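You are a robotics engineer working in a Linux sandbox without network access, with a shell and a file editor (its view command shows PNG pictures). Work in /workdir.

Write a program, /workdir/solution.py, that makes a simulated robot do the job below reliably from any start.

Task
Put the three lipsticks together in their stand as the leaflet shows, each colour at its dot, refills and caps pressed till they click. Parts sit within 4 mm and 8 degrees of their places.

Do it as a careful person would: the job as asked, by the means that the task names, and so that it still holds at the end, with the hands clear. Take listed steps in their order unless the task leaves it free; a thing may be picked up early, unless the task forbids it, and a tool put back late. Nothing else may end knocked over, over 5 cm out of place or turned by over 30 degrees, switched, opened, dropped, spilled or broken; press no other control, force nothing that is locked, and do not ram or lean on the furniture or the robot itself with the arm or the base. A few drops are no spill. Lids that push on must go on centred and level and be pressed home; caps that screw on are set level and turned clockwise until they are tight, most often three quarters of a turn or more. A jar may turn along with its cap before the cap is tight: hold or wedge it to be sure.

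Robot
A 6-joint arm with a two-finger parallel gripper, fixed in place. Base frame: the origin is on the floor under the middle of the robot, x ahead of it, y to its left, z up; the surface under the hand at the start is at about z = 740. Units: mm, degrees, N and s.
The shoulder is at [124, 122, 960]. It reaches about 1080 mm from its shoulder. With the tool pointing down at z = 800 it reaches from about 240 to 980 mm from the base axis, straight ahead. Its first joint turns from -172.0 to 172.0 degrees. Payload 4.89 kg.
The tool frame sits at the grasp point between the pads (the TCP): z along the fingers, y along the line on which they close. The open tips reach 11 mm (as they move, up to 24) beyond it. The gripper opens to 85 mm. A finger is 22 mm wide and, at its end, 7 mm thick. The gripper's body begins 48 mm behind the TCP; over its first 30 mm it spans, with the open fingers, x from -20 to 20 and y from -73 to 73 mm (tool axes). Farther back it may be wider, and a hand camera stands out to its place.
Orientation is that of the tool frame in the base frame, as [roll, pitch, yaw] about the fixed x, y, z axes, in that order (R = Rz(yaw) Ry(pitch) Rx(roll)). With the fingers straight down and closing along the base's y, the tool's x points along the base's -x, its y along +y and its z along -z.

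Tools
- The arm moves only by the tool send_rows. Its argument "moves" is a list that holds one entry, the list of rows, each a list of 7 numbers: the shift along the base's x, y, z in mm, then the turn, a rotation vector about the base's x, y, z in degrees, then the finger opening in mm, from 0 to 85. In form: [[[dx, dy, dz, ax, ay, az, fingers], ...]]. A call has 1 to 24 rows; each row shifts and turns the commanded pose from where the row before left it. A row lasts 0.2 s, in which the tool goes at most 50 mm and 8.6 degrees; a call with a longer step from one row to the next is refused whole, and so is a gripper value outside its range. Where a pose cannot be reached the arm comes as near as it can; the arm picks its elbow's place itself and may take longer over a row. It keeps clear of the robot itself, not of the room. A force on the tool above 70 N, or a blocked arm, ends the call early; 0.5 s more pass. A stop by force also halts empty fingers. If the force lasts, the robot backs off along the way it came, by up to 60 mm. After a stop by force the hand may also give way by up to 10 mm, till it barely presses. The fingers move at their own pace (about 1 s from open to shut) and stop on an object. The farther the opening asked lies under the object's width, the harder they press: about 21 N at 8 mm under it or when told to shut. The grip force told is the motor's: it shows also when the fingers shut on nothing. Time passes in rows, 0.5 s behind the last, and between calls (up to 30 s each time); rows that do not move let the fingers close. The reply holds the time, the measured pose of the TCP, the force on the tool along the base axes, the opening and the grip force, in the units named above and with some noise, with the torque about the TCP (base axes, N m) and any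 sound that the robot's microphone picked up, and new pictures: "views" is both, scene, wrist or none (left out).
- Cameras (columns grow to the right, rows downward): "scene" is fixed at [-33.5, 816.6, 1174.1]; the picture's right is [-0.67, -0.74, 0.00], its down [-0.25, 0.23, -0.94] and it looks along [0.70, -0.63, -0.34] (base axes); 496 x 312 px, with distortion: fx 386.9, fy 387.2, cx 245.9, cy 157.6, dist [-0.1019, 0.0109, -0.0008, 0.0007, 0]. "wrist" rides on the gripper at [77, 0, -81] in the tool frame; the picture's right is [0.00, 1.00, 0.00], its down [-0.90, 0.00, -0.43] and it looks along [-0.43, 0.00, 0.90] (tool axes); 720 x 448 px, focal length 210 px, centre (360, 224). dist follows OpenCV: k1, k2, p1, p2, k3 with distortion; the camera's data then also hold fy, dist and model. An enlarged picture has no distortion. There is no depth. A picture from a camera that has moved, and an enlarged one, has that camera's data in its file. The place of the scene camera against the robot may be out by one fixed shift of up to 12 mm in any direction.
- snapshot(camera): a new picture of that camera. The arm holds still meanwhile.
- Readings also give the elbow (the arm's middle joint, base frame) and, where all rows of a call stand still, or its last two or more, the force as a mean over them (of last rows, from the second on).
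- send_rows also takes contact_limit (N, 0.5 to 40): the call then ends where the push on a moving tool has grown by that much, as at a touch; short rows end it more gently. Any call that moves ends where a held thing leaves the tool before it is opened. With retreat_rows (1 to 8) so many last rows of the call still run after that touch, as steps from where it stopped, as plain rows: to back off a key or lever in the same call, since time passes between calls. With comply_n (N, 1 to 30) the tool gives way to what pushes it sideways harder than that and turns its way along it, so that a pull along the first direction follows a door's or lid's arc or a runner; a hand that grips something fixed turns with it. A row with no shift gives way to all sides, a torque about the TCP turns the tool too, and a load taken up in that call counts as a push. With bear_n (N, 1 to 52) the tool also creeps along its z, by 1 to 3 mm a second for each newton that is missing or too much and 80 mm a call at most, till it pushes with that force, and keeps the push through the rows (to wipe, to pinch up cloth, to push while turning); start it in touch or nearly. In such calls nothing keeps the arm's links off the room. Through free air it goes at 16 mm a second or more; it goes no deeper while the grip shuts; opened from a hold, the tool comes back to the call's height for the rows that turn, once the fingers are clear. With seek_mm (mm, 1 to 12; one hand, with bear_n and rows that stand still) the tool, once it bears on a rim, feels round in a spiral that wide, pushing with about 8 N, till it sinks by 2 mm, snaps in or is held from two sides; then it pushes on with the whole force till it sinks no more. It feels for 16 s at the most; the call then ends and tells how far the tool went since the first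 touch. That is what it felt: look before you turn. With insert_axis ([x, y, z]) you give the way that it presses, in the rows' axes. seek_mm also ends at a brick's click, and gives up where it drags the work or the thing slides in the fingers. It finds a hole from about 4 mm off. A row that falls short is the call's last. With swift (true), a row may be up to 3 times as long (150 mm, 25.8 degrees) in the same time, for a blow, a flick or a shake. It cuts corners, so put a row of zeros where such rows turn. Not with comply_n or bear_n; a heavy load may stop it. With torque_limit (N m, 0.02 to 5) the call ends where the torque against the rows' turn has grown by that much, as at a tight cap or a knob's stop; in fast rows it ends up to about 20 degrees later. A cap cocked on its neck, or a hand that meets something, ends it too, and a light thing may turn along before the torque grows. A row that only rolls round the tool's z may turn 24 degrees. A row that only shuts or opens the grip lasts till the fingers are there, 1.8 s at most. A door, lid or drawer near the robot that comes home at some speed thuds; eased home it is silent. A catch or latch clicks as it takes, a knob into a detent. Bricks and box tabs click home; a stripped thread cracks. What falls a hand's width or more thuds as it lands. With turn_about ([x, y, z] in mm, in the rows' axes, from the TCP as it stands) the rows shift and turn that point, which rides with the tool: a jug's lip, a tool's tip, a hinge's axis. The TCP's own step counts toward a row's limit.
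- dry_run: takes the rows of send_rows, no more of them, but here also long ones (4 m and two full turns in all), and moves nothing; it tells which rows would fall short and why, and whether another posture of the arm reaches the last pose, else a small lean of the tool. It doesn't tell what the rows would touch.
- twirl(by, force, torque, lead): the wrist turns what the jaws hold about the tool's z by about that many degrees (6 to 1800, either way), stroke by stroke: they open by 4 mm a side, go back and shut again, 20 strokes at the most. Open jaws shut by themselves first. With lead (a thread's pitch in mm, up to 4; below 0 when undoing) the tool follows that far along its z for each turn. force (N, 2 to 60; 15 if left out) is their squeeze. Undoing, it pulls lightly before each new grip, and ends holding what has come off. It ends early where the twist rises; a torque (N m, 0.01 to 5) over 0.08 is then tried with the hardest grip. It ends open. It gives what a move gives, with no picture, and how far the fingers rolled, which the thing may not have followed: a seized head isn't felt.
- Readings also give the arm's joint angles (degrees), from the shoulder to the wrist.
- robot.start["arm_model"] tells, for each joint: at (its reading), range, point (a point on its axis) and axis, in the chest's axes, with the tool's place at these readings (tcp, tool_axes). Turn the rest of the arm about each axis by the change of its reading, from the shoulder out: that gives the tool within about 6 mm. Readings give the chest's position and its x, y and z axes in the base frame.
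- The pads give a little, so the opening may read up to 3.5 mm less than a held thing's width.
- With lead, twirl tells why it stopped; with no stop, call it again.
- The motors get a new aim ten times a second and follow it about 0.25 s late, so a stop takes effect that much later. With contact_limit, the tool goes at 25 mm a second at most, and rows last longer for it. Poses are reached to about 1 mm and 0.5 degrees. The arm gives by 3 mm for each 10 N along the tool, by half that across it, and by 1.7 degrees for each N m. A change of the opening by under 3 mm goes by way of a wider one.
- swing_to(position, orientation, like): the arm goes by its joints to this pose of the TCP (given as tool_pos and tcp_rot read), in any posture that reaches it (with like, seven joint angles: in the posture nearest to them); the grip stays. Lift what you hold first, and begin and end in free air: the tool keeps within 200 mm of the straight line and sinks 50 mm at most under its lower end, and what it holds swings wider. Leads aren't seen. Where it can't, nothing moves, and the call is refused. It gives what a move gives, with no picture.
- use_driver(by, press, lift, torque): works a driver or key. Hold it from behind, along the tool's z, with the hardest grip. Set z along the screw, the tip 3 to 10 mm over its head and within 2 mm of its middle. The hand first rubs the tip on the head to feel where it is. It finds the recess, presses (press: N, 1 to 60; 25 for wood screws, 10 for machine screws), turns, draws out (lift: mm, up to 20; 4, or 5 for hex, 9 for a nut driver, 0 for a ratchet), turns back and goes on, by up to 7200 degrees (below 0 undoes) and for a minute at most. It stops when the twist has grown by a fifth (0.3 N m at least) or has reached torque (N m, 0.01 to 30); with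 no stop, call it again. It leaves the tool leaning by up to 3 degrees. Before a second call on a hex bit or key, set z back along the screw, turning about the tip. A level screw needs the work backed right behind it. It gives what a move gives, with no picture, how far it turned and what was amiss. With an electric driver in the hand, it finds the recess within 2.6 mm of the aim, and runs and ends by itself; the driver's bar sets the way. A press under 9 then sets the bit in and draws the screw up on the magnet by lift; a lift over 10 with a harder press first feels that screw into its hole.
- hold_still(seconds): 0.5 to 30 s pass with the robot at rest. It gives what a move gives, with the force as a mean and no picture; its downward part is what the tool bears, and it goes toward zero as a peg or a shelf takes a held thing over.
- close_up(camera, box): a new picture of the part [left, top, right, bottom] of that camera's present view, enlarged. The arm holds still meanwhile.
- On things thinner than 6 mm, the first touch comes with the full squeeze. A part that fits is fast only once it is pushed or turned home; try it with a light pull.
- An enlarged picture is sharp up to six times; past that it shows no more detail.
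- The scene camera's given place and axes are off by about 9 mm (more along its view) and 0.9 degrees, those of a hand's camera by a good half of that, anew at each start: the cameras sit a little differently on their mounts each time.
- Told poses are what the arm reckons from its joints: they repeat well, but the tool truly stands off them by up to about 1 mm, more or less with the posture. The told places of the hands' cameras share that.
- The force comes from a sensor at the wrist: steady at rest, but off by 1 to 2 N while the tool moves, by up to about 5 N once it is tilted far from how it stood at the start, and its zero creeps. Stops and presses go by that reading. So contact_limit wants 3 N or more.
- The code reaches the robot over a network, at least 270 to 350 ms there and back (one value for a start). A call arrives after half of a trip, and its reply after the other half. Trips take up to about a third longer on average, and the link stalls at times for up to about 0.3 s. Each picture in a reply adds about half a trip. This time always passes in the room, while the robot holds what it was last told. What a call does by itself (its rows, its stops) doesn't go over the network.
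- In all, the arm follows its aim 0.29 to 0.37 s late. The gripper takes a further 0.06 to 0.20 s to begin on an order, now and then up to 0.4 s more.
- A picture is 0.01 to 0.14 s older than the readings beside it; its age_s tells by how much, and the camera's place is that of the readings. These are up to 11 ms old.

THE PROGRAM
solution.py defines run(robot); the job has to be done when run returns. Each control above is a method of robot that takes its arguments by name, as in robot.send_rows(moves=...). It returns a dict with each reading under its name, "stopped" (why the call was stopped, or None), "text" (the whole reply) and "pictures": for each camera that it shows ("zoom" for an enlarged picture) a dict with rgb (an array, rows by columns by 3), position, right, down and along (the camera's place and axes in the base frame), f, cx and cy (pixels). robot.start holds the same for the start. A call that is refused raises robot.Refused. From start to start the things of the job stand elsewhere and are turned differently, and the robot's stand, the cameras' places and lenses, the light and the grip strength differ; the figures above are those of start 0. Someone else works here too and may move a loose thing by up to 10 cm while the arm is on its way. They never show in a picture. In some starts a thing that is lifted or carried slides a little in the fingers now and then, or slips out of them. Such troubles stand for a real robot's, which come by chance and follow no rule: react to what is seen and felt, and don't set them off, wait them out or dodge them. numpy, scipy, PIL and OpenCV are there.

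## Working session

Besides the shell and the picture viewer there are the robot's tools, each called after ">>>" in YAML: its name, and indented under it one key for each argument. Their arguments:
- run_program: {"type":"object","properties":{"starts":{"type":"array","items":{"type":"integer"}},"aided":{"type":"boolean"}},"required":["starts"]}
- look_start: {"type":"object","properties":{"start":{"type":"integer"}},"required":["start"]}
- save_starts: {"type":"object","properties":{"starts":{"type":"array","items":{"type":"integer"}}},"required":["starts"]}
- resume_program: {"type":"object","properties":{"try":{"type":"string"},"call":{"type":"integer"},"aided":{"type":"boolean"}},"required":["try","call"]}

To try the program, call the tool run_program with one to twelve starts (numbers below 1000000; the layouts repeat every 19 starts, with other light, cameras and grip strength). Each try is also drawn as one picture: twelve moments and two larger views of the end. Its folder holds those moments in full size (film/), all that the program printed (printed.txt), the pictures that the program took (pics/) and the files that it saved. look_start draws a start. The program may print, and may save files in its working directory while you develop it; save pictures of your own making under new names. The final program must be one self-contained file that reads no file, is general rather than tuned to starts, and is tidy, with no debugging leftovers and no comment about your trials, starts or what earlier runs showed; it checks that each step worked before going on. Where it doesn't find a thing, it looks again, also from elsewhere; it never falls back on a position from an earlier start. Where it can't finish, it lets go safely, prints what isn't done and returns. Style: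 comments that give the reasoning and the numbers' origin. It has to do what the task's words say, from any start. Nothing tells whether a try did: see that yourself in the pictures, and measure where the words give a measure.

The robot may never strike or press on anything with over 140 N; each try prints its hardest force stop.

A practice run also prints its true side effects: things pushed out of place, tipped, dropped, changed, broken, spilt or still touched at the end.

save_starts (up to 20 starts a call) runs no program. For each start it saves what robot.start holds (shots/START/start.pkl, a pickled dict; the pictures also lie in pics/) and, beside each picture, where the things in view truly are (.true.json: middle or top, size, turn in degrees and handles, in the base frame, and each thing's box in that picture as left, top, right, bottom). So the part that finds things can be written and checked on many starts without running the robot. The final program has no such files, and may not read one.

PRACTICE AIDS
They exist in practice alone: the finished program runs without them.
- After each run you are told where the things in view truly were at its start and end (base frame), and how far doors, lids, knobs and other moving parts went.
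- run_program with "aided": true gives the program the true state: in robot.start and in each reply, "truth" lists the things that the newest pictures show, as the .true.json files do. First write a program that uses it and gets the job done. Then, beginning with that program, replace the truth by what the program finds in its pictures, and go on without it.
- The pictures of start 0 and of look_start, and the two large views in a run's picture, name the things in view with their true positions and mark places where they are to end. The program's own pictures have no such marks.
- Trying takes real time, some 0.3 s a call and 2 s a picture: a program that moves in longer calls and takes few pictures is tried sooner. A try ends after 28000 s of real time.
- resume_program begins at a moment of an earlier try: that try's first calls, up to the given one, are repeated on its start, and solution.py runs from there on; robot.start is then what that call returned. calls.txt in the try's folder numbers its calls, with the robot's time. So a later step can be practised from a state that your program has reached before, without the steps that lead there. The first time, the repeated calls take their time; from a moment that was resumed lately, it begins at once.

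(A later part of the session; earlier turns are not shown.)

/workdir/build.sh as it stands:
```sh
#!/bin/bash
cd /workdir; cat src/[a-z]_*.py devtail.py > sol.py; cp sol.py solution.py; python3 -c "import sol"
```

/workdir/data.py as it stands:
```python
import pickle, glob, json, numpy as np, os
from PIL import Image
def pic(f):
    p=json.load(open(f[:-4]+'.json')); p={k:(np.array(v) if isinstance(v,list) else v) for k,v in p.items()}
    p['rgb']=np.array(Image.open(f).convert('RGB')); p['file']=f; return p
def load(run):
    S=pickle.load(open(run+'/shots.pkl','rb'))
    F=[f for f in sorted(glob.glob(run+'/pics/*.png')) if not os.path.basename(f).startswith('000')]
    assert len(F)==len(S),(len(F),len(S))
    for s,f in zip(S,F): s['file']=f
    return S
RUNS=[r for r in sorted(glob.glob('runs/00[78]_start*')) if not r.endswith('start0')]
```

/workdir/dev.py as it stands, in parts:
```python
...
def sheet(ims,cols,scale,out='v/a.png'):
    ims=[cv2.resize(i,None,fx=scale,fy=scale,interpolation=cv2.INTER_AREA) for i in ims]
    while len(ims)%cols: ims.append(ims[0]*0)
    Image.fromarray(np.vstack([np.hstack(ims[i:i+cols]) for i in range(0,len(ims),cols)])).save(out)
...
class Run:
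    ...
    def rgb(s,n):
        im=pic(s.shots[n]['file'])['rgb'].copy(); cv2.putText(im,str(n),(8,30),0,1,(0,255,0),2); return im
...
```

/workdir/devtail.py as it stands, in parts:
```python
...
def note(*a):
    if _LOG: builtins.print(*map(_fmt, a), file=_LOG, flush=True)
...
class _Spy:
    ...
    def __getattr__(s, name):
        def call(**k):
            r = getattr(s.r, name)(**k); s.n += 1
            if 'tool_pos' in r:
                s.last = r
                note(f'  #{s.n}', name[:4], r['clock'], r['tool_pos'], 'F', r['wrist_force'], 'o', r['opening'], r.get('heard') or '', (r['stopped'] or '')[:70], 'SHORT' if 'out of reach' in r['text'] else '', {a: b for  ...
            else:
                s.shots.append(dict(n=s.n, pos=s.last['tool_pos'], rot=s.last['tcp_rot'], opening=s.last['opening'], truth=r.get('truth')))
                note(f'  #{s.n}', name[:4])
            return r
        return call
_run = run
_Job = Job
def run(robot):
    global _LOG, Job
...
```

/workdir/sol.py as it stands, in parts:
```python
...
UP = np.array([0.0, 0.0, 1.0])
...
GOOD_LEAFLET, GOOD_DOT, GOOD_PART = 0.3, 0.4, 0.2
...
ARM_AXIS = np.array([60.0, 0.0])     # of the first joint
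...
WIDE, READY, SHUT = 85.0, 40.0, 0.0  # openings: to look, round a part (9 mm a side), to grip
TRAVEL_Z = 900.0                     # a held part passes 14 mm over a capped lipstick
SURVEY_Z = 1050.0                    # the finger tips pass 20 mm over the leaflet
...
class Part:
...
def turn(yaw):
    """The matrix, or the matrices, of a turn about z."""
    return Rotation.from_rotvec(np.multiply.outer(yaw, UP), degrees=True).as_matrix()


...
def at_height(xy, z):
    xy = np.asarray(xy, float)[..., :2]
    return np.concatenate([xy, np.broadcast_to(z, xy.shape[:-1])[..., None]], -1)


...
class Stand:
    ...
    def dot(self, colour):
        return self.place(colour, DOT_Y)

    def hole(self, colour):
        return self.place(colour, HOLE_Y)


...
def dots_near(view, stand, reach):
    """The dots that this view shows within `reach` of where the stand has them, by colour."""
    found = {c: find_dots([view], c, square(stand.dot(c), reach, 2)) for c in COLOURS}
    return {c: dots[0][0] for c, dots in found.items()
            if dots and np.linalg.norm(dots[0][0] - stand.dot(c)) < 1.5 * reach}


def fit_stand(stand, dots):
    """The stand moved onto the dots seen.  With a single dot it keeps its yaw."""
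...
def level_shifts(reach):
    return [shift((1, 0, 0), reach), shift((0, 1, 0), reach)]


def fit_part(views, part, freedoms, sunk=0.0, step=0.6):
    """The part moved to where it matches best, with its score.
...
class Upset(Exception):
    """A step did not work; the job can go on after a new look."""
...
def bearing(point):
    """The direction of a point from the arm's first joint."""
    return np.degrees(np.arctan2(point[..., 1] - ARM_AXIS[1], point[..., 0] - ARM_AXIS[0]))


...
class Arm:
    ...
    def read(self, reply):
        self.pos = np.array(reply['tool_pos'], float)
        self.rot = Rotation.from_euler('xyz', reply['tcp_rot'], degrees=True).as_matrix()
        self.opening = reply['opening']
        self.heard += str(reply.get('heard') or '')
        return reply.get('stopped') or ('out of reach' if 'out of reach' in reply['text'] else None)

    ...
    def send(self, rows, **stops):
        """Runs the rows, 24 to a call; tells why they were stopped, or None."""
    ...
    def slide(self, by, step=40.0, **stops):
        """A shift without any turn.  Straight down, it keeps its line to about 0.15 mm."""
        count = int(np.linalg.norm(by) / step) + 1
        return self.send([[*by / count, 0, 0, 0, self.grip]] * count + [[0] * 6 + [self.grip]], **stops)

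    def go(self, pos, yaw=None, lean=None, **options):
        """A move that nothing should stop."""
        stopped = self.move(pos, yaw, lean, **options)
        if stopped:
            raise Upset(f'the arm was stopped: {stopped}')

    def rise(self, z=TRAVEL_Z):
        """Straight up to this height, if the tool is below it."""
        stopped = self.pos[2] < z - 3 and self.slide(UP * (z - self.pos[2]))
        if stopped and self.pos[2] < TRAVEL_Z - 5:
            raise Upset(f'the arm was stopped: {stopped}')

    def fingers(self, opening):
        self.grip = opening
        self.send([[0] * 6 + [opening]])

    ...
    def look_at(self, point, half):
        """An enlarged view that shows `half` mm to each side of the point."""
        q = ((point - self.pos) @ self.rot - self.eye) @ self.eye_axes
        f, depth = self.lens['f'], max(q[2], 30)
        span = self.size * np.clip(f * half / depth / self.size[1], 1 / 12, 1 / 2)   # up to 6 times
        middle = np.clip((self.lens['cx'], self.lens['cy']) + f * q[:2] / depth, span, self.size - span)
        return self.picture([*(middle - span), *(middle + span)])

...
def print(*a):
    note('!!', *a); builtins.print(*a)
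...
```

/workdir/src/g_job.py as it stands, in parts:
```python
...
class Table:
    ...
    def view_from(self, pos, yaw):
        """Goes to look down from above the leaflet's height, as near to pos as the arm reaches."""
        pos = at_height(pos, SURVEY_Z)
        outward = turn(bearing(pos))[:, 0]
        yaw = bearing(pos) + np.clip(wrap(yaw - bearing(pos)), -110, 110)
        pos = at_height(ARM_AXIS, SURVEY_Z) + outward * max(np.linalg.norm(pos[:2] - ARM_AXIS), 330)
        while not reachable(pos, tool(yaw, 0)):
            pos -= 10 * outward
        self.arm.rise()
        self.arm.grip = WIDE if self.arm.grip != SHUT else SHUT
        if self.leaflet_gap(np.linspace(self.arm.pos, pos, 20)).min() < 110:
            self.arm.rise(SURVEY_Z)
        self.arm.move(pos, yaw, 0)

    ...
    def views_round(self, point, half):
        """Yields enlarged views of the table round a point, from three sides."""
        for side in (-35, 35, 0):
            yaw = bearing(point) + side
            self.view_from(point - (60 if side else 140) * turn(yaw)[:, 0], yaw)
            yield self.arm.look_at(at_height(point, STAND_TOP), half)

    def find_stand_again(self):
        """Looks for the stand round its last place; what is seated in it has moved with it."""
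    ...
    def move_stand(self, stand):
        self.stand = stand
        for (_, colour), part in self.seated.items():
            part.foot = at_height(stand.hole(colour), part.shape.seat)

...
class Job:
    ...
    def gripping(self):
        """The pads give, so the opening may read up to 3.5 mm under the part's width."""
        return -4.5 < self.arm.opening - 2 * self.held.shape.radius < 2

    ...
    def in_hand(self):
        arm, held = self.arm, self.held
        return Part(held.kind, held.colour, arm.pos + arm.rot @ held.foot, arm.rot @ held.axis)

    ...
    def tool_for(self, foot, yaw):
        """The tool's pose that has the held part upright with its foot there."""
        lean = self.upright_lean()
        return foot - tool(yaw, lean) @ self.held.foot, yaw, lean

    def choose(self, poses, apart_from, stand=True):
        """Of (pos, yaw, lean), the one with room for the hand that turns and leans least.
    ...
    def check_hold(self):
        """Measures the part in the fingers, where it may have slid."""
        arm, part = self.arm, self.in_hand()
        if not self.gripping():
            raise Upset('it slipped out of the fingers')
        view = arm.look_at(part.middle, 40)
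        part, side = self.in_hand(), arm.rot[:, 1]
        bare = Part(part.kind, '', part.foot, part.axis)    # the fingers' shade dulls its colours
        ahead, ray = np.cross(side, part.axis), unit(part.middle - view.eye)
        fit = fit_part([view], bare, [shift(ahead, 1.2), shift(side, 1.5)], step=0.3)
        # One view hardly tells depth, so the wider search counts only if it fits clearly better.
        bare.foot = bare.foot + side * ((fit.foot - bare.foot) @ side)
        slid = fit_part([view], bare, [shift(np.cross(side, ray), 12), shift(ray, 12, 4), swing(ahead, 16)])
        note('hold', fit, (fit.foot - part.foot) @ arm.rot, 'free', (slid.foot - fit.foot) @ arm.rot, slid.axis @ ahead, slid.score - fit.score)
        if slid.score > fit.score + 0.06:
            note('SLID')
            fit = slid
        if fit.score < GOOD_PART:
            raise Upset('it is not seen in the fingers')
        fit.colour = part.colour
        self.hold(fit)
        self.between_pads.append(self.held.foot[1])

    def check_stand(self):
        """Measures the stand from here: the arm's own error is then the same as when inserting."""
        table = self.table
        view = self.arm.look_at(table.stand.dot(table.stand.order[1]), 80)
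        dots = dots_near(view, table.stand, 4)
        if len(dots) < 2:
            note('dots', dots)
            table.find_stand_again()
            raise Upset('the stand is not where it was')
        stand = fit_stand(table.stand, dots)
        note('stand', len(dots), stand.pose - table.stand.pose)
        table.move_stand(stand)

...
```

>>> run_program:
  starts: [22,23,24,25,26,27]
  aided: true

```text
start 22: the program ran to its end; ended at 214 s after 127 calls; force stops 0; side effects: lip case red is still touched; picture: runs/016_start22/film.png
truly, at the start (base frame, mm): lipstick stand middle [609.0, -99.0, 752.0], turned -4.0 degrees; red lipstick case middle [467.0, -90.0, 758.0], turned -141.0 degrees; orange lipstick case middle [473.0, -397.0, 758.0], turned -129.0 degrees; purple lipstick case middle [460.0, -284.0, 758.0], turned 154.0 degrees; red refill middle [635.0, 112.0, 777.0], turned 90.0 degrees; clear cap middle [689.0, 226.0, 762.0], turned 84.0 degrees; orange refill middle [635.0, 52.0, 777.0], turned 90.0 degrees; clear cap middle [577.0, 61.0, 766.0], turned 72.0 degrees; purple refill middle [635.0, 172.0, 777.0], turned 90.0 degrees; clear cap middle [651.0, -360.0, 766.0], turned -76.0 degrees; lipstick case tray middle [605.0, -358.0, 745.0], turned -86.0 degrees; refill tray middle [595.0, 112.0, 751.0], turned -90.0 degrees
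truly, at the end (base frame, mm): lipstick stand middle [609.0, -99.0, 752.0], turned -4.0 degrees; red lipstick case middle [472.0, -75.0, 1022.0], turned -139.0 degrees; orange lipstick case middle [610.0, -95.0, 766.0], turned -88.0 degrees; purple lipstick case middle [665.0, -98.0, 766.0], turned -179.0 degrees; red refill middle [635.0, 112.0, 777.0], turned 90.0 degrees; clear cap middle [689.0, 226.0, 762.0], turned 84.0 degrees; orange refill middle [635.0, 52.0, 777.0], turned 90.0 degrees; clear cap middle [577.0, 61.0, 766.0], turned 72.0 degrees; purple refill middle [635.0, 172.0, 777.0], turned 90.0 degrees; clear cap middle [651.0, -360.0, 766.0], turned -76.0 degrees; refill tray middle [595.0, 112.0, 751.0], turned -90.0 degrees; lipstick leaflet middle [850.0, -35.0, 873.0], turned -81.0 degrees; lipstick case tray middle [605.0, -358.0, 745.0], turned -86.0 degrees
orange case: it is not where it was
red case: the stand is not where it was
Not finished: the stand was not found again

start 23: the program ran to its end; ended at 337 s after 203 calls; force stops 0; side effects: none; picture: runs/016_start23/film.png
truly, at the start (base frame, mm): lipstick stand middle [656.0, 220.0, 752.0], turned -95.0 degrees; red lipstick case middle [614.0, -139.0, 758.0], turned 151.0 degrees; orange lipstick case middle [660.0, -77.0, 762.0], turned 19.0 degrees; purple lipstick case middle [543.0, 284.0, 758.0], turned 131.0 degrees; red refill middle [685.0, 462.0, 777.0], turned 90.0 degrees; clear cap middle [519.0, 484.0, 762.0], turned -62.0 degrees; orange refill middle [685.0, 402.0, 777.0], turned 90.0 degrees; clear cap middle [643.0, 403.0, 766.0], turned 28.0 degrees; purple refill middle [685.0, 522.0, 777.0], turned 90.0 degrees; clear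 cap middle [684.0, 48.0, 766.0], turned -56.0 degrees
truly, at the end (base frame, mm): lipstick stand middle [656.0, 220.0, 752.0], turned -95.0 degrees; red lipstick case middle [665.0, 274.0, 766.0], turned -157.0 degrees; orange lipstick case middle [661.0, 219.0, 766.0], turned 59.0 degrees; purple lipstick case middle [656.0, 164.0, 766.0], turned 117.0 degrees; red refill middle [665.0, 274.0, 789.0], turned 108.0 degrees; clear cap middle [656.0, 164.0, 807.0], turned -108.0 degrees; orange refill middle [661.0, 219.0, 789.0], turned -178.0 degrees; clear cap middle [661.0, 219.0, 807.0], turned 28.0 degrees; purple refill middle [656.0, 164.0, 789.0], turned 65.0 degrees; clear cap middle [665.0, 274.0, 807.0], turned -21.0 degrees; lipstick leaflet middle [890.0, 283.0, 873.0], turned -103.0 degrees; refill tray middle [645.0, 462.0, 751.0], turned -90.0 degrees; lipstick case tray middle [645.0, 2.0, 745.0], turned -90.0 degrees

start 24: the program ran to its end; ended at 378 s after 226 calls; force stops 0; side effects: none; picture: runs/016_start24/film.png
truly, at the start (base frame, mm): lipstick stand middle [667.0, 345.0, 752.0], turned -104.0 degrees; red lipstick case middle [551.0, 382.0, 758.0], turned -52.0 degrees; orange lipstick case middle [758.0, 391.0, 758.0], turned -53.0 degrees; purple lipstick case middle [779.0, 76.0, 758.0], turned 150.0 degrees; red refill middle [703.0, 560.0, 777.0], turned 91.0 degrees; clear cap middle [531.0, 615.0, 762.0], turned -158.0 degrees; orange refill middle [704.0, 500.0, 777.0], turned 91.0 degrees; clear cap middle [650.0, 482.0, 766.0], turned 88.0 degrees; purple refill middle [702.0, 620.0, 777.0], turned 91.0 degrees; clear cap middle [640.0, 60.0, 766.0], turned 82.0 degrees; lipstick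 case tray middle [604.0, 60.0, 745.0], turned -83.0 degrees
truly, at the end (base frame, mm): lipstick stand middle [667.0, 345.0, 752.0], turned -104.0 degrees; red lipstick case middle [685.0, 397.0, 766.0], turned -57.0 degrees; orange lipstick case middle [671.0, 344.0, 766.0], turned -39.0 degrees; purple lipstick case middle [658.0, 290.0, 766.0], turned 138.0 degrees; red refill middle [685.0, 397.0, 789.0], turned 83.0 degrees; clear cap middle [671.0, 344.0, 807.0], turned -180.0 degrees; orange refill middle [671.0, 344.0, 789.0], turned 83.0 degrees; clear cap middle [685.0, 397.0, 807.0], turned 65.0 degrees; purple refill middle [658.0, 290.0, 789.0], turned 71.0 degrees; clear cap middle [658.0, 290.0, 807.0], turned 102.0 degrees; lipstick leaflet middle [896.0, 371.0, 873.0], turned -92.0 degrees; refill tray middle [663.0, 559.0, 751.0], turned -89.0 degrees; lipstick case tray middle [604.0, 60.0, 745.0], turned -83.0 degrees
purple case: it is not where it was

start 25: the program ran to its end; ended at 310 s after 195 calls; force stops 0; side effects: none; picture: runs/016_start25/film.png
truly, at the start (base frame, mm): lipstick stand middle [469.0, 520.0, 752.0], turned -103.0 degrees; red lipstick case middle [857.0, 593.0, 758.0], turned -155.0 degrees; orange lipstick case middle [327.0, 528.0, 758.0], turned -37.0 degrees; purple lipstick case middle [755.0, 621.0, 762.0], turned -5.0 degrees; red refill middle [143.0, 637.0, 777.0], turned 178.0 degrees; clear cap middle [108.0, 591.0, 766.0], turned -111.0 degrees; orange refill middle [203.0, 634.0, 777.0], turned 178.0 degrees; clear cap middle [275.0, 487.0, 762.0], turned -109.0 degrees; purple refill middle [83.0, 639.0, 777.0], turned 178.0 degrees; clear cap middle [591.0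, 720.0, 762.0], turned 95.0 degrees; refill tray middle [142.0, 597.0, 751.0], turned -2.0 degrees; lipstick leaflet middle [334.0, 826.0, 873.0], turned -4.0 degrees; lipstick case tray middle [670.0, 582.0, 745.0], turned -1.0 degrees
truly, at the end (base frame, mm): lipstick stand middle [469.0, 520.0, 752.0], turned -103.0 degrees; red lipstick case middle [486.0, 572.0, 766.0], turned -138.0 degrees; orange lipstick case middle [473.0, 519.0, 766.0], turned -48.0 degrees; purple lipstick case middle [460.0, 466.0, 766.0], turned 3.0 degrees; red refill middle [486.0, 572.0, 789.0], turned 148.0 degrees; clear cap middle [460.0, 466.0, 807.0], turned -147.0 degrees; orange refill middle [473.0, 519.0, 789.0], turned -178.0 degrees; clear cap middle [486.0, 572.0, 807.0], turned -122.0 degrees; purple refill middle [460.0, 466.0, 789.0], turned 94.0 degrees; clear cap middle [473.0, 519.0, 807.0], turned 93.0 degrees; lipstick case tray middle [670.0, 582.0, 745.0], turned -1.0 degrees; lipstick leaflet middle [334.0, 826.0, 873.0], turned -4.0 degrees; refill tray middle [142.0, 597.0, 751.0], turned -2.0 degrees

start 26: the program ran to its end; ended at 305 s after 194 calls; force stops 0; side effects: none; picture: runs/016_start26/film.png
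truly, at the start (base frame, mm): lipstick stand middle [499.0, -340.0, 752.0], turned 170.0 degrees; red lipstick case middle [638.0, -268.0, 758.0], turned -36.0 degrees; orange lipstick case middle [650.0, -386.0, 758.0], turned -167.0 degrees; purple lipstick case middle [714.0, -355.0, 758.0], turned -64.0 degrees; red refill middle [677.0, -73.0, 777.0], turned 95.0 degrees; clear cap middle [633.0, -57.0, 766.0], turned 180.0 degrees; orange refill middle [682.0, -133.0, 777.0], turned 95.0 degrees; clear cap middle [459.0, -88.0, 762.0], turned 157.0 degrees; purple refill middle [672.0, -13.0, 777.0], turned 95.0 degrees; clear cap middle [665.0, -526.0, 766.0], turned -34.0 degrees; refill tray middle [637.0, -76.0, 751.0], turned -85.0 degrees; lipstick leaflet middle [851.0, -284.0, 873.0], turned -90.0 degrees; lipstick case tray middle [577.0, -573.0, 745.0], turned -112.0 degrees
truly, at the end (base frame, mm): lipstick stand middle [499.0, -340.0, 752.0], turned 170.0 degrees; red lipstick case middle [553.0, -354.0, 766.0], turned -58.0 degrees; orange lipstick case middle [499.0, -344.0, 766.0], turned -156.0 degrees; purple lipstick case middle [444.0, -335.0, 766.0], turned -58.0 degrees; red refill middle [553.0, -354.0, 789.0], turned 66.0 degrees; clear cap middle [553.0, -354.0, 807.0], turned 153.0 degrees; orange refill middle [499.0, -344.0, 789.0], turned 98.0 degrees; clear cap middle [499.0, -344.0, 807.0], turned 130.0 degrees; purple refill middle [444.0, -335.0, 789.0], turned 100.0 degrees; clear cap middle [444.0, -335.0, 807.0], turned -34.0 degrees; lipstick case tray middle [577.0, -573.0, 745.0], turned -112.0 degrees; lipstick leaflet middle [851.0, -284.0, 873.0], turned -90.0 degrees; refill tray middle [637.0, -76.0, 751.0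], turned -85.0 degrees

start 27: the program ran to its end; ended at 138 s after 82 calls; force stops 0; side effects: lip case purple is still touched; picture: runs/016_start27/film.png
truly, at the start (base frame, mm): lipstick stand middle [552.0, 337.0, 752.0], turned 177.0 degrees; red lipstick case middle [597.0, -28.0, 762.0], turned -140.0 degrees; orange lipstick case middle [700.0, 228.0, 758.0], turned -11.0 degrees; purple lipstick case middle [586.0, 114.0, 762.0], turned 0.0 degrees; red refill middle [665.0, 523.0, 777.0], turned 100.0 degrees; clear cap middle [491.0, 543.0, 762.0], turned -101.0 degrees; orange refill middle [676.0, 464.0, 777.0], turned 100.0 degrees; clear cap middle [471.0, 452.0, 762.0], turned 84.0 degrees; purple refill middle [654.0, 582.0, 777.0], turned 100.0 degrees; clear cap middle [719.0, -25.0, 762.0], turned -145.0 degrees; refill tray middle [626.0, 516.0, 751.0], turned -80.0 degrees
truly, at the end (base frame, mm): lipstick stand middle [552.0, 337.0, 752.0], turned 177.0 degrees; red lipstick case middle [597.0, -28.0, 762.0], turned -140.0 degrees; orange lipstick case middle [700.0, 228.0, 758.0], turned -11.0 degrees; purple lipstick case middle [491.0, 338.0, 1022.0], turned 12.0 degrees; red refill middle [665.0, 523.0, 777.0], turned 100.0 degrees; clear cap middle [491.0, 543.0, 762.0], turned -101.0 degrees; orange refill middle [676.0, 464.0, 777.0], turned 100.0 degrees; clear cap middle [471.0, 452.0, 762.0], turned 84.0 degrees; purple refill middle [654.0, 582.0, 777.0], turned 100.0 degrees; clear cap middle [719.0, -25.0, 762.0], turned -145.0 degrees; refill tray middle [626.0, 516.0, 751.0], turned -80.0 degrees; lipstick leaflet middle [847.0, 264.0, 873.0], turned -92.0 degrees; lipstick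 case tray middle [589.0, 37.0, 745.0], turned -91.0 degrees
purple case: it is not where it was
purple case: the stand is not where it was
purple case: the stand is not where it was
purple case: the stand is not where it was
purple case: the stand is not where it was
purple case: the stand is not where it was
purple case: the stand is not where it was
purple case: the stand is not where it was
Not finished: the purple case did not go in
```

```bash
cd /workdir && grep -v '^  #' runs/016_start22/log.txt | cut -c1-220 | tail -32; echo; grep -v '^  #' runs/016_start27/log.txt | cut -c1-220 | tail -32
```

```text
INSERT case purple nudges 7 [0.4  0.49] short 0.10  stopped in row 9: th
seated < case [663.69 -98.16 748.  ]  s=0.57> [-0.04  0.08  0.  ]
choose 113.12 0.00 0
see <orange case [ 472.44 -396.67  740.  ]  s=0.56> [-0.52  0.38  0.  ]
see <orange case [ 468.61 -394.6   740.  ]  s=0.00> [-3.82  2.06  0.  ]
!! orange case: it is not where it was
matches <orange case [ 391.44 -388.67  740.25]  s=0.39>
choose 183.15 0.00 0
see <orange case [ 390.95 -388.44  740.  ]  s=0.58> [-0.49  0.23  0.  ]
see <orange case [ 391.17 -387.99  740.  ]  s=0.57> [0.23 0.45 0.  ]
floor <orange case [ 391.06 -388.25  740.  ]  s=0.54> <orange case [ 389.94 -387.17  744.  ]  s=0.36>
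grip 21.80 [-0.47 -0.72 46.9 ]
choose 25.97 0.00 0.20
stand 2 [-0.01 -0.08  0.02]
hold < case [608.36 -94.66 852.67]  s=0.46> [ 0.04 -0.11 -0.  ] free [-0.4  -0.    0.35] -0.00 0.01
hold < case [608.66 -94.67 774.57]  s=0.43> [ 0.02  0.07 -0.  ] free [-0.07 -0.    0.15] -0.00 0.00
INSERT case orange nudges 7 [-0.    0.29] short 13.00  stopped in row 5: th
hold < case [608.7  -94.52 774.12]  s=0.42> [-0.    0.02 -0.  ] free [0. 0. 0.] -0.00 0.00
INSERT case orange nudges 0 [-0.22  0.08] short 0.00  stopped in row 9: th
seated < case [609.15 -94.38 748.  ]  s=0.56> [0.3  0.11 0.  ]
choose 36.37 0.00 0
see <red case [466.29 -89.44 740.  ]  s=0.44> [-0.3   0.26  0.  ]
see <red case [465.99 -89.18 740.  ]  s=0.51> [-0.3   0.26  0.  ]
floor <red case [466.14 -89.29 740.  ]  s=0.46> <red case [464.73 -88.97 744.  ]  s=0.28>
grip 21.80 [ 0.14  0.39 45.7 ]
choose 24.63 0.00 -0.20
dots {'red': array([ 552.01, -116.78,  764.  ])}
!! red case: the stand is not where it was
choose 24.63 0.00 -0.20
dots {'red': array([ 552.24, -116.96,  764.  ])}
!! Not finished: the stand was not found again
END seated 2 clock 213.00 cpu 20.25

see <purple case [587.29 115.42 740.  ]  s=0.56> [1.54 0.26 0.  ]
see <purple case [584.93 118.   740.  ]  s=0.01> [-2.36  2.59  0.  ]
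!! purple case: it is not where it was
matches <purple case [555.92  31.92 741.5 ]  s=0.42>
choose 24.38 0.00 0
see <purple case [556.82  31.95 740.  ]  s=0.54> [0.9  0.04 0.  ]
see <purple case [558.13  31.8  740.  ]  s=0.49> [ 1.31 -0.15  0.  ]
floor <purple case [556.82  31.95 740.  ]  s=0.42> <purple case [555.52  31.89 744.  ]  s=0.56>
grip 21.60 [ 0.04  0.45 46.5 ]
choose 52.80 0.00 -0.00
dots {'purple': array([498.56, 362.6 , 764.  ])}
!! purple case: the stand is not where it was
choose 52.47 0.00 -0.00
dots {'purple': array([498.61, 362.6 , 764.  ])}
!! purple case: the stand is not where it was
choose 52.23 0.00 -0.00
dots {'purple': array([498.77, 362.64, 764.  ])}
!! purple case: the stand is not where it was
choose 52.29 0.00 -0.00
dots {'purple': array([498.68, 362.42, 764.  ])}
!! purple case: the stand is not where it was
choose 52.25 0.00 -0.00
dots {'purple': array([498.59, 362.85, 764.  ])}
!! purple case: the stand is not where it was
choose 52.39 0.00 -0.00
dots {'purple': array([498.68, 362.57, 764.  ])}
!! purple case: the stand is not where it was
choose 52.47 0.00 -0.00
dots {'purple': array([498.84, 362.51, 764.  ])}
!! purple case: the stand is not where it was
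!! Not finished: the purple case did not go in
END seated 0 clock 137.90 cpu 19.18
```

```bash
cd /workdir && grep -B3 '^dots' runs/016_start22/log.txt | head -5 | cut -c1-150; grep -B3 '^dots' runs/016_start27/log.txt | head -5| cut -c1-150; python3 -c "
from dev import *
a=Run('runs/016_start22'); b=Run('runs/016_start27')
print(list(a.shots)[-12:], list(b.shots)[-12:])
"
```

```text
  #112 send 190.00 [466.4, -89.2, 899.9] F [-0.5, -0.1, -0.8] o 21.80    
  #113 send 191.80 [554.4, -90.7, 900.4] F [-0.8, -0.1, -0.2] o 21.80    
  #114 clos
dots {'red': array([ 552.01, -116.78,  764.  ])}
--
  #47 send 87.50 [555.7, 31.6, 899.5] F [0.5, -0.3, -0.6] o 21.60    
  #48 send 90.30 [497.1, 336.9, 900.7] F [0.1, 0.1, -0.1] o 21.60    
  #49 clos
dots {'purple': array([498.56, 362.6 , 764.  ])}
--
[89, 100, 105, 107, 109, 114, 116, 118, 121, 123, 125, 127] [54, 56, 59, 61, 64, 66, 69, 71, 74, 76, 79, 81]
```

```bash
cd /workdir && python3 -c "
from dev import *
a=Run('runs/016_start22'); b=Run('runs/016_start27')
sheet([a.rgb(114),a.rgb(116),a.rgb(123),a.rgb(125),a.rgb(127),b.rgb(49)],2,0.9)
"
```

```text
(no output)
```

View /workdir/v/a.png

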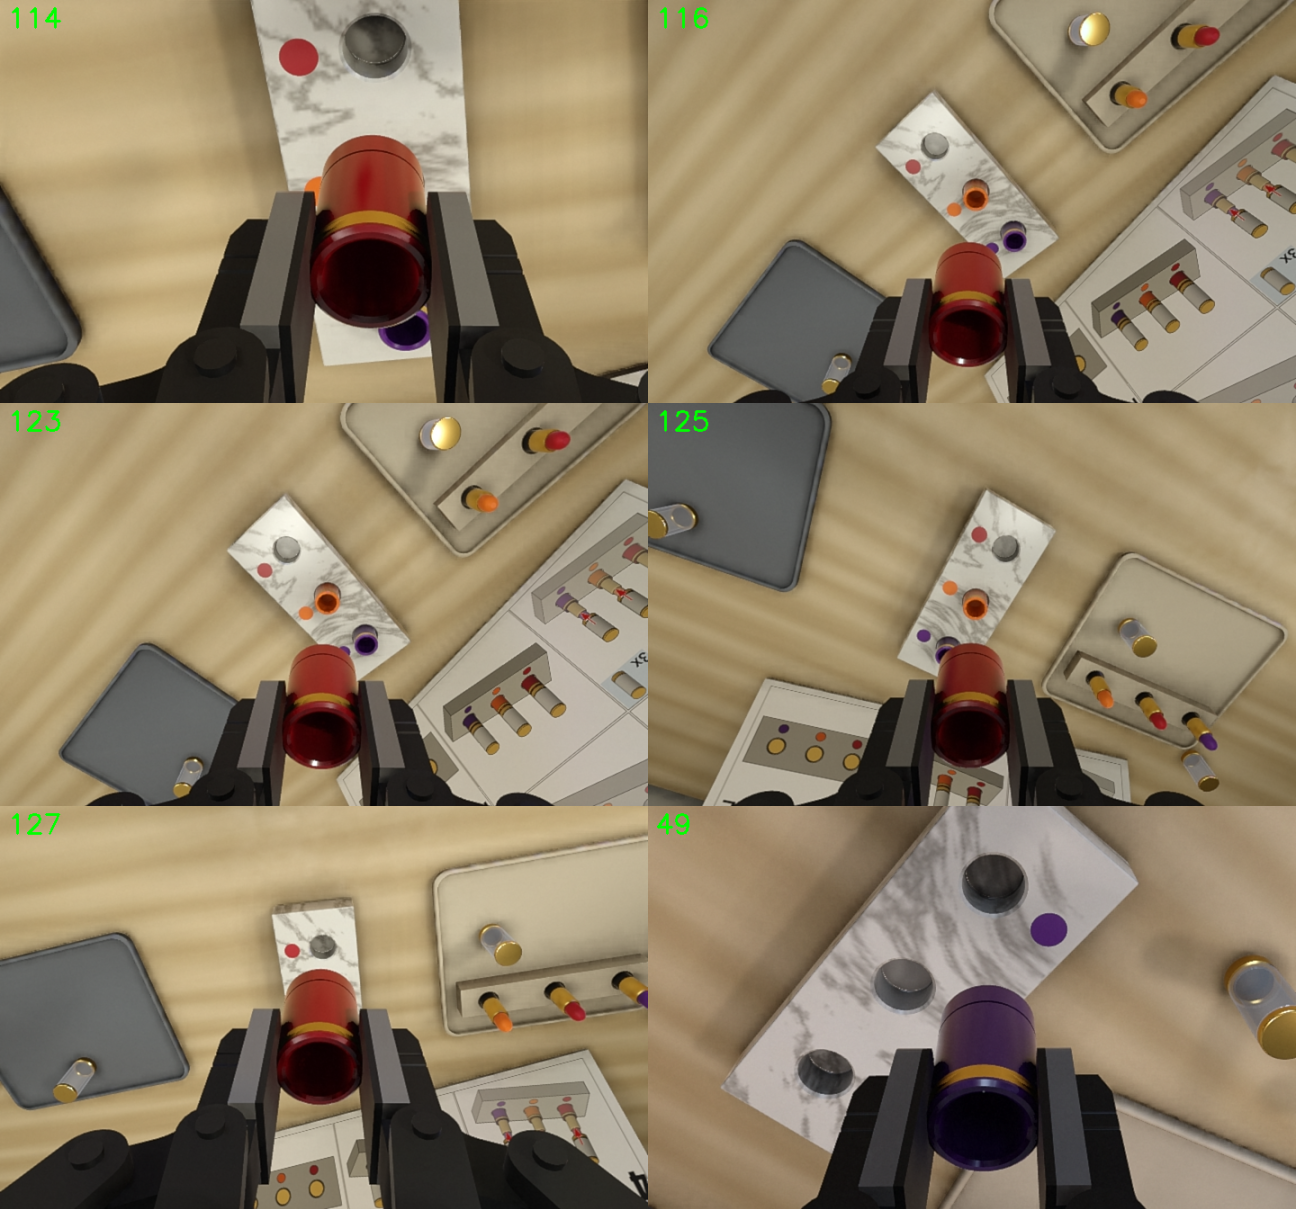

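```bash
cd /workdir; grep -h INSERT runs/016_*/log.txt | cut -c1-90; grep -B14 -A14 'short 13.00' runs/016_start22/log.txt | cut -c1-150; grep -h '^hold' runs/016_*/log.txt | awk '{print $NF}' | sort -n | tail -8 | tr '\n' ' '; grep -h -E 'SLID|PRESS' runs/016_*/log.txt
```

```text
INSERT case purple nudges 7 [ 0.23 -0.61] short 13.80  stopped in row 5: th
INSERT case purple nudges 7 [0.4  0.49] short 0.10  stopped in row 9: th
INSERT case orange nudges 7 [-0.    0.29] short 13.00  stopped in row 5: th
INSERT case orange nudges 0 [-0.22  0.08] short 0.00  stopped in row 9: th
INSERT case purple nudges 7 [ 0.21 -0.89] short -0.20  stopped in row 9: th
INSERT case orange nudges 1 [-0.17 -0.04] short -0.20  
INSERT case red nudges 2 [ 0.1  -0.23] short -0.00  stopped in row 9: th
INSERT refill purple nudges 0 [ 0.05 -0.18] short 0.10 snap 
INSERT refill orange nudges 3 [ 0.46 -0.14] short -0.30 snap 
INSERT refill red nudges 1 [-0.32  0.21] short -0.10 snap 
INSERT cap purple nudges 0 [-0.12  0.04] short -0.30 snap 
INSERT cap orange nudges 1 [-0.44  0.15] short -0.50 snap stopped in row 16: t
INSERT cap red nudges 3 [-0.15 -0.35] short -0.90 snap 
INSERT case purple nudges 2 [-0.27  0.05] short 0.10  stopped in row 9: th
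INSERT case orange nudges 7 [-0.16  0.37] short -0.09  stopped in row 9: th
INSERT case red nudges 7 [0.5  0.08] short -0.19  
INSERT refill purple nudges 0 [-0.03  0.24] short 0.25 snap 
INSERT refill orange nudges 4 [-0.02 -0.46] short -0.19 snap 
INSERT refill red nudges 3 [-0.05 -0.41] short -0.00 snap 
INSERT cap purple nudges 0 [ 0.03 -0.3 ] short -0.29 snap 
INSERT cap orange nudges 1 [ 0.09 -0.32] short -0.40 snap 
INSERT cap red nudges 1 [0.09 0.13] short -0.20 snap 
INSERT case purple nudges 2 [0.26 0.01] short 0.22  stopped in row 9: th
INSERT case orange nudges 7 [ 0.55 -0.03] short -0.30  
INSERT case red nudges 0 [-0.24  0.07] short -0.00  
INSERT refill purple nudges 0 [-0.12 -0.27] short 1.35 snap stopped in row 13: t
INSERT refill orange nudges 1 [-0.21 -0.37] short 1.07 snap stopped in row 13: t
INSERT refill red nudges 0 [-0.44  0.24] short 1.05 snap stopped in row 13: t
INSERT cap purple nudges 0 [-0.11 -0.46] short 0.01 snap 
INSERT cap orange nudges 0 [-0.04  0.11] short -0.20 snap 
INSERT cap red nudges 1 [ 0.1  -0.17] short -0.40 snap 
INSERT case purple nudges 0 [0.14 0.19] short 0.00  stopped in row 9: th
INSERT case orange nudges 7 [ 0.07 -0.54] short -0.20  stopped in row 9: th
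INSERT case red nudges 0 [-0.14  0.11] short 0.10  stopped in row 9: th
INSERT refill purple nudges 0 [0.01 0.08] short 0.00 snap 
INSERT refill orange nudges 0 [ 0.39 -0.27] short 0.30 snap 
INSERT refill red nudges 0 [-0.04 -0.18] short -0.10 snap 
INSERT cap purple nudges 2 [ 0.31 -0.06] short -0.20 snap stopped in row 16: t
INSERT cap orange nudges 0 [-0.39 -0.3 ] short -0.20 snap stopped in row 16: t
INSERT cap red nudges 2 [0.24 0.17] short 0.10 snap 
  #87 clos
hold < case [608.36 -94.66 852.67]  s=0.46> [ 0.04 -0.11 -0.  ] free [-0.4  -0.    0.35] -0.00 0.01
  #88 send 153.60 [608.5, -94.7, 821.5] F [-0.1, -0.8, 0.1] o 21.80    
  #89 clos
hold < case [608.66 -94.67 774.57]  s=0.43> [ 0.02  0.07 -0.  ] free [-0.07 -0.    0.15] -0.00 0.00
  #90 send 155.90 [608.5, -94.7, 814.7] F [-0.3, -0.1, 0.3] o 21.80    
  #91 send 157.40 [608.5, -94.6, 814.7] F [-0.5, 0.2, 0.3] o 21.80    
  #92 send 159.00 [608.6, -93.3, 814.5] F [-0.2, -0.2, 0.3] o 21.80    
  #93 send 160.40 [608.4, -94.6, 814.6] F [0.2, -0.2, -0.3] o 21.80    
  #94 send 161.90 [608.4, -94.6, 814.5] F [0.0, 0.0, -0.4] o 21.80    
  #95 send 163.30 [608.4, -94.6, 814.5] F [0.1, 0.0, -0.4] o 21.80    
  #96 send 164.80 [607.8, -93.8, 814.6] F [-0.2, -0.3, 0.2] o 21.80    
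  #97 send 166.20 [608.3, -94.6, 814.3] F [-0.7, -0.2, -0.9] o 21.80    
  #98 send 168.20 [608.3, -94.0, 807.9] F [-0.4, 0.2, -0.4] o 21.80  stopped in row 5: the force on the tool changed by as much as was aske  {'contact
INSERT case orange nudges 7 [-0.    0.29] short 13.00  stopped in row 5: th
  #99 send 169.60 [608.1, -94.2, 821.0] F [-0.3, -0.4, -0.6] o 21.80    
  #100 clos
hold < case [608.7  -94.52 774.12]  s=0.42> [-0.    0.02 -0.  ] free [0. 0. 0.] -0.00 0.00
  #101 send 171.80 [608.5, -94.5, 815.4] F [0.2, -0.5, 0.1] o 21.80    
  #102 send 174.60 [608.3, -94.2, 794.9] F [0.4, -0.1, 1.1] o 21.80  stopped in row 9: the force on the tool changed by as much as was aske  {'contact
INSERT case orange nudges 0 [-0.22  0.08] short 0.00  stopped in row 9: th
  #103 send 176.20 [608.3, -94.2, 794.9] F [0.0, -0.1, 0.3] o 36.40    
  #104 send 178.10 [608.2, -94.3, 900.3] F [0.0, -0.1, -0.4] o 36.40    
  #105 clos
seated < case [609.15 -94.38 748.  ]  s=0.56> [0.3  0.11 0.  ]
choose 36.37 0.00 0
  #106 send 180.80 [466.1, -89.9, 900.2] F [-0.2, 0.0, -0.3] o 40.50    
  #107 clos
see <red case [466.29 -89.44 740.  ]  s=0.44> [-0.3   0.26  0.  ]
0.04 0.04 0.06 0.08 0.08 0.09 0.10 0.12 SLID
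SLID
SLID
SLID
SLID
```

```bash
cd /workdir && for f in runs/016_*/log.txt; do grep -H -B2 -A0 '^SLID' $f | cut -c1-190; done; grep -h '^hold' runs/016_start25/log.txt | cut -c1-170 | sed -n 7,12p
```

```text
runs/016_start24/log.txt-  #120 clos
runs/016_start24/log.txt-hold < refill [657.35 289.61 844.89]  s=0.53> [ 1.56  0.06 -0.01] free [-1.37 -0.04  2.07] 0.01 0.12
runs/016_start24/log.txt:SLID
runs/016_start25/log.txt-  #99 clos
runs/016_start25/log.txt-hold < refill [459.31 465.66 842.84]  s=0.55> [ 0.06  0.06 -0.  ] free [ 0.82  0.09 -0.95] 0.00 0.09
runs/016_start25/log.txt:SLID
--
runs/016_start25/log.txt-  #116 clos
runs/016_start25/log.txt-hold < refill [474.23 519.43 843.79]  s=0.53> [-0.75 -0.13 -0.  ] free [ 0.86  0.04 -0.86] 0.01 0.08
runs/016_start25/log.txt:SLID
--
runs/016_start25/log.txt-  #134 clos
runs/016_start25/log.txt-hold < refill [486.44 572.36 843.83]  s=0.58> [-0.02 -0.04  0.  ] free [ 0.9   0.09 -0.95] 0.00 0.10
runs/016_start25/log.txt:SLID
--
runs/016_start25/log.txt-  #153 clos
runs/016_start25/log.txt-hold < cap [460.31 465.28 831.61]  s=0.49> [ 0.06  0.02 -0.  ] free [ 0.8   0.12 -1.3 ] -0.01 0.08
runs/016_start25/log.txt:SLID
hold < refill [459.31 465.66 842.84]  s=0.55> [ 0.06  0.06 -0.  ] free [ 0.82  0.09 -0.95] 0.00 0.09
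hold < refill [460.98 465.83 794.14]  s=0.55> [ 0.02  0.02 -0.  ] free [ 0.12  0.02 -0.21] -0.00 0.00
hold < refill [474.23 519.43 843.79]  s=0.53> [-0.75 -0.13 -0.  ] free [ 0.86  0.04 -0.86] 0.01 0.08
hold < refill [472.98 519.42 793.67]  s=0.58> [-0.    0.17 -0.  ] free [ 0.23  0.04 -0.46] -0.00 0.00
hold < refill [486.44 572.36 843.83]  s=0.58> [-0.02 -0.04  0.  ] free [ 0.9   0.09 -0.95] 0.00 0.10
hold < refill [485.8  573.05 794.29]  s=0.63> [-0.02  0.08  0.  ] free [ 0.03  0.02 -0.25] -0.00 0.00
```

```bash
cd /workdir && python3 -c "
import pickle
d=pickle.load(open('runs/016_start24/shots.pkl','rb'))
s=[s for s in d['shots'] if s['n']==120][0]
print(s['truth'][:2] if isinstance(s['truth'],list) else s['truth'])
print([t.get('name') for t in s['truth']])
" | cut -c1-900; sed -n '/#112 /,/#128 /p' runs/016_start24/log.txt | cut -c1-170
```

```text
[{'name': 'lipstick stand', 'centre': [667.0, 345.0, 752.0], 'size': [180.0, 70.0, 24.0], 'yaw': -104.0, 'tilt': 0, 'foot_top_z': [740.0, 764.0]}, {'name': 'red lipstick case', 'centre': [685.0, 397.0, 766.0], 'size': [22.0, 22.0, 36.0], 'yaw': -58.0, 'tilt': 0, 'foot_top_z': [748.0, 784.0]}]
['lipstick stand', 'red lipstick case', 'orange lipstick case', 'purple lipstick case', 'red refill', 'clear cap', 'orange refill', 'clear cap', 'purple refill', 'clear cap', 'lipstick leaflet', 'lipstick case tray', 'refill tray']
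  #112 clos
see <purple refill [701.21 620.46 744.  ]  s=0.57> [-0.11  0.23  0.  ]
  #113 send 191.30 [701.0, 619.8, 843.3] F [0.7, -0.1, 0.9] o 39.60    
  #114 clos
see <purple refill [701.21 620.65 744.  ]  s=0.66> [0.   0.19 0.  ]
floor <purple refill [702.55 621.73 740.  ]  s=0.52> <purple refill [701.21 620.57 744.  ]  s=0.62>
  #115 send 195.10 [700.8, 620.0, 799.0] F [0.4, 0.3, 0.4] o 39.60    {'contact_limit': 4}
  #116 send 196.90 [700.8, 620.0, 799.1] F [0.6, 0.4, 0.0] o 15.50    
grip 15.50 [-0.21  0.13 55.1 ]
choose 15.20 0.05 0.50
  #117 send 198.80 [700.7, 620.1, 899.8] F [0.1, -0.5, 0.2] o 15.20    
  #118 send 201.80 [658.4, 289.3, 900.2] F [0.4, 0.2, 0.7] o 15.20    
  #119 clos
stand 3 [ 0.04 -0.35 -0.01]
  #120 clos
hold < refill [657.35 289.61 844.89]  s=0.53> [ 1.56  0.06 -0.01] free [-1.37 -0.04  2.07] 0.01 0.12
SLID
  #121 send 204.90 [656.9, 289.6, 851.3] F [0.2, 0.5, -0.1] o 15.20    
  #122 clos
hold < refill [657.12 290.81 794.46]  s=0.61> [ 0.04 -0.06 -0.  ] free [-0.04 -0.01  0.26] 0.00 0.00
  #123 send 207.20 [656.9, 289.6, 844.6] F [0.9, -0.1, 0.0] o 15.20    
  #124 send 210.80 [657.2, 289.9, 813.4] F [0.2, 0.8, 6.9] o 15.20 snap   {'contact_limit': 8}
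INSERT refill purple nudges 0 [-0.03  0.24] short 0.25 snap 
  #125 send 212.80 [657.2, 289.9, 813.5] F [-0.2, 0.4, -0.3] o 35.90    
  #126 send 214.70 [657.1, 289.8, 896.8] F [0.3, 0.3, 0.2] o 35.90    
  #127 clos
seated < refill [657.92 290.62 756.  ]  s=0.54> [0.3  0.07 0.  ]
choose 19.75 15.00 0
  #128 send 216.80 [657.0, 290.0, 899.7] F [0.4, 0.3, -0.7] o 35.90    
```

```bash
cd /workdir && sed -n 95,101p runs/016_start22/calls.txt | cut -c1-150; cat > solution.py <<'E'
def run(robot):
    def s(rows, **k):
        r = robot.send_rows(moves=[rows], views='none', **k)
        print(r['clock'], r['tool_pos'], r['tcp_rot'], r['wrist_force'], r['opening'], r.get('heard'), '|', r['stopped'])
        return r
    print(robot.start['tool_pos'])
    s([[0,0,6,0,0,0,0],[0]*7])
    s([[2.0,1.5,0,0,0,0,0],[0]*7])
    s([[0,0,-3,0,0,0,0]]*7+[[0]*7], contact_limit=8)
    r = s([[0]*7]*3, bear_n=10, seek_mm=4, insert_axis=[0,0,-1])
    print(r['text'][-700:])
    s([[0]*7]*2)
E
```

```text
95 163.3 s send_rows
96 164.8 s send_rows
97 166.2 s send_rows
98 168.2 s send_rows
99 169.6 s send_rows
100 170.0 s close_up
101 171.8 s send_rows
```

>>> resume_program:
  try: "016_start22"
  call: 98

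```text
start 22: the program ran to its end; ended at 179 s after 5 calls; force stops 0; side effects: lip case orange is still touched; picture: runs/017_start22/film.png
truly, at the start (base frame, mm): lipstick stand middle [609.0, -99.0, 752.0], turned -4.0 degrees; red lipstick case middle [467.0, -90.0, 758.0], turned -141.0 degrees; orange lipstick case middle [473.0, -397.0, 758.0], turned -129.0 degrees; purple lipstick case middle [460.0, -284.0, 758.0], turned 154.0 degrees; red refill middle [635.0, 112.0, 777.0], turned 90.0 degrees; clear cap middle [689.0, 226.0, 762.0], turned 84.0 degrees; orange refill middle [635.0, 52.0, 777.0], turned 90.0 degrees; clear cap middle [577.0, 61.0, 766.0], turned 72.0 degrees; purple refill middle [635.0, 172.0, 777.0], turned 90.0 degrees; clear cap middle [651.0, -360.0, 766.0], turned -76.0 degrees; lipstick case tray middle [605.0, -358.0, 745.0], turned -86.0 degrees; refill tray middle [595.0, 112.0, 751.0], turned -90.0 degrees
truly, at the end (base frame, mm): lipstick stand middle [609.0, -99.0, 752.0], turned -4.0 degrees; red lipstick case middle [467.0, -90.0, 758.0], turned -141.0 degrees; orange lipstick case middle [610.0, -94.0, 766.0], turned -88.0 degrees; purple lipstick case middle [665.0, -98.0, 766.0], turned -179.0 degrees; red refill middle [635.0, 112.0, 777.0], turned 90.0 degrees; clear cap middle [689.0, 226.0, 762.0], turned 84.0 degrees; orange refill middle [635.0, 52.0, 777.0], turned 90.0 degrees; clear cap middle [577.0, 61.0, 766.0], turned 72.0 degrees; purple refill middle [635.0, 172.0, 777.0], turned 90.0 degrees; clear cap middle [651.0, -360.0, 766.0], turned -76.0 degrees; refill tray middle [595.0, 112.0, 751.0], turned -90.0 degrees; lipstick leaflet middle [850.0, -35.0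, 873.0], turned -81.0 degrees; lipstick case tray middle [605.0, -358.0, 745.0], turned -86.0 degrees
[608.3, -94.3, 808.0]
169.6 [608.4, -94.3, 814.6] [-179.9, 0.2, 169.9] [-0.3, -0.5, -0.6] 21.8 None | None
171.1 [610.5, -92.8, 814.0] [-179.9, 0.2, 169.9] [-0.4, -0.6, 0.3] 21.8 None | None
172.7 [610.4, -92.7, 809.9] [-179.9, 0.2, 169.9] [-0.4, -0.7, 0.2] 21.8 None | stopped in row 4: the force on the tool changed by as much as was asked; the commanded pose now lies on the row's line, as far along as the tool got
177.7 [609.0, -93.0, 795.1] [-179.9, 0.0, 169.9] [0.2, -0.5, 1.2] 21.8 None | stopped in row 3: it sank and bears again, or is held from two sides; the commanded pose is now the measured one
clock: 177.7
tool_pos: [609.0, -93.0, 795.1]
tcp_rot: [-179.9, 0.0, 169.9]
wrist_force: [0.2, -0.5, 1.2]
mean force: [-2.29, -0.55, 6.45]
torque: [0.02, -0.02, 0.01]
opening: 21.8
grip_force: 40.9
joint angles: [-23.5, 26.7, 0.0, 113.8, 140.5, 90.1, -13.5]
elbow: [238.1, -69.9, 1339.8]
joints allow a turn about the tool's z of: [180.0, -160.0]
the tool went since the first touch: [-1.4, -0.3, -14.9]
chest position: [0.0, 0.1, 959.9]
chest axes: [[1.0, 0.0, 0.0], [0.0, 1.0, 0.0], [0.0, 0.0, 1.0]]
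stopped in row 3: it sank and bears again, or is held from two sides; the commanded pose is now the measured one
179.2 [609.0, -93.0, 795.1] [180.0, 0.0, 169.9] [-0.1, -0.2, 1.2] 21.8 None | None
```

```bash
cd /workdir && python3 - <<'E'
import re
p='src/g_job.py'; s=open(p).read()
old=s[s.index("    def check_stand(self):"):s.index("def run(robot):")]
new='''    def check_stand(self, colour):
        """Measures the stand from here: the arm's own error is then the same as when inserting.

        The held part may hide two dots; one will do if it is just where it was.
        """
        table = self.table
        middle = (table.stand.hole(colour) + table.stand.dot(table.stand.order[1])) / 2
        dots = dots_near(self.arm.look_at(middle, 80), table.stand, 4)
        stand = fit_stand(table.stand, dots)
        note('stand', len(dots), stand.pose - table.stand.pose)
        if not dots or len(dots) == 1 and np.linalg.norm(stand.pose - table.stand.pose) > 2:
            table.find_stand_again()
            raise Upset('the stand is not where it was')
        table.move_stand(stand)

    def push_in(self, hole):
        """Pushes the held part straight down to its seat; tells how many mm it ends above it."""
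        arm, shape = self.arm, self.held.shape

        def short():
            if not self.gripping():
                raise Upset('it slipped out of the fingers')
            return self.in_hand().foot[2] - shape.seat

        # The joints stick and slip by about 0.4 mm sideways: nudge till it is centred.
        for nudges in range(6):
            miss = at_height(hole - self.in_hand().foot, 0.0)
            if np.linalg.norm(miss) < 0.45:
                break
            arm.slide(0.7 * miss)
        arm.heard = ''
        arm.slide(-UP * (short() + 3), step=3, contact_limit=8)
        note('INSERT', self.held.kind, 'nudges', nudges, miss[:2], 'short', short(), arm.heard)
        if short() > 5:         # it stands on the rim: feel round for the hole
            arm.send([[0] * 6 + [SHUT]] * 3, bear_n=10, seek_mm=4, insert_axis=[0, 0, -1])
            note('SEEK', short(), arm.heard)
        if short() < 5 and self.held.kind != 'case' and not arm.heard:
            arm.slide(-9 * UP, step=2, contact_limit=20)
            note('PRESS', short(), arm.heard)
        return short()

    def insert(self, colour):
        arm, table = self.arm, self.table
        kind, shape = self.held.kind, self.held.shape

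        def over(z):
            return self.tool_for(at_height(table.stand.hole(colour), z), yaw)

        ahead, poses = bearing(table.stand.hole(colour)), []
        for yaw in ahead + np.arange(-90, 91, 15):
            poses.append(over(shape.seat))
        below = [part for (_, c), part in table.seated.items() if c == colour]
        yaw = self.choose(poses, below, stand=False)[1]
        arm.rise()
        pos, _, lean = over(shape.mouth)
        arm.go(at_height(pos, TRAVEL_Z), yaw, lean)
        self.check_stand(colour)
        self.check_hold()
        for attempt in range(4):
            arm.go(*over(shape.mouth + 10))
            self.check_hold()
            arm.go(*over(shape.mouth + 4))
            short = self.push_in(table.stand.hole(colour))
            if arm.heard or short < 2.5 and (kind == 'case' or attempt > 0):
                break
            arm.slide(UP * (shape.mouth + 10 - self.in_hand().foot[2]))
        else:
            raise Upset('it does not go home')
        part = Part(kind, self.held.colour, at_height(table.stand.hole(colour), shape.seat))
        arm.fingers(READY - 4)
        self.held, self.last_seen = None, part.foot
        arm.rise()
        sunk = 0 if kind == 'cap' else shape.mouth - shape.seat
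        fit = fit_part([arm.look_at(part.middle, 45)], Part(kind, '', part.foot), level_shifts(3), sunk)
        note('seated', fit, fit.foot - part.foot)
        if fit.score < GOOD_PART or np.linalg.norm(fit.foot - part.foot) > 4:
            raise Upset('it is not seen in its seat')
        table.seated[kind, colour] = part


'''
s=s.replace(old,new)
s=s.replace("self.view_from(point - (60 if side else 140) * turn(yaw)[:, 0], yaw)","self.view_from(point + (50 if side else -30) * turn(yaw)[:, 0], yaw)")
s=s.replace('''        pos = at_height(pos, SURVEY_Z)
        outward''','''        z = SURVEY_Z + 35 * (self.arm.grip == SHUT)      # a held part hangs that far below the tips
        outward''').replace("pos = at_height(ARM_AXIS, SURVEY_Z) + outward","pos = at_height(ARM_AXIS, z) + outward").replace('''.min() < 110:
            self.arm.rise(SURVEY_Z)''','''.min() < 110:
            self.arm.rise(z)''')
s=s.replace("if slid.score > fit.score + 0.06:","if slid.score > fit.score + 0.06 and np.linalg.norm(slid.foot - fit.foot) > 1.8:")
open(p,'w').write(s)
p='devtail.py'; s=open(p).read()
s=s.replace("""                note(f'  #{s.n}', name[:4])
""","""                note(f'  #{s.n}', name[:4])
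                if s.last['opening'] < 25 and r.get('truth'):
                    R = Rotation.from_euler('xyz', s.last['tcp_rot'], degrees=True).as_matrix()
                    t = min(r['truth'], key=lambda t: np.linalg.norm(np.array(t['centre']) - s.last['tool_pos']))
                    note('   true', t['name'], (np.array(t['centre']) - s.last['tool_pos']) @ R, 'tilt', t['tilt'])
""")
open(p,'w').write(s)
E
./build.sh
```

```text
(no output)
```

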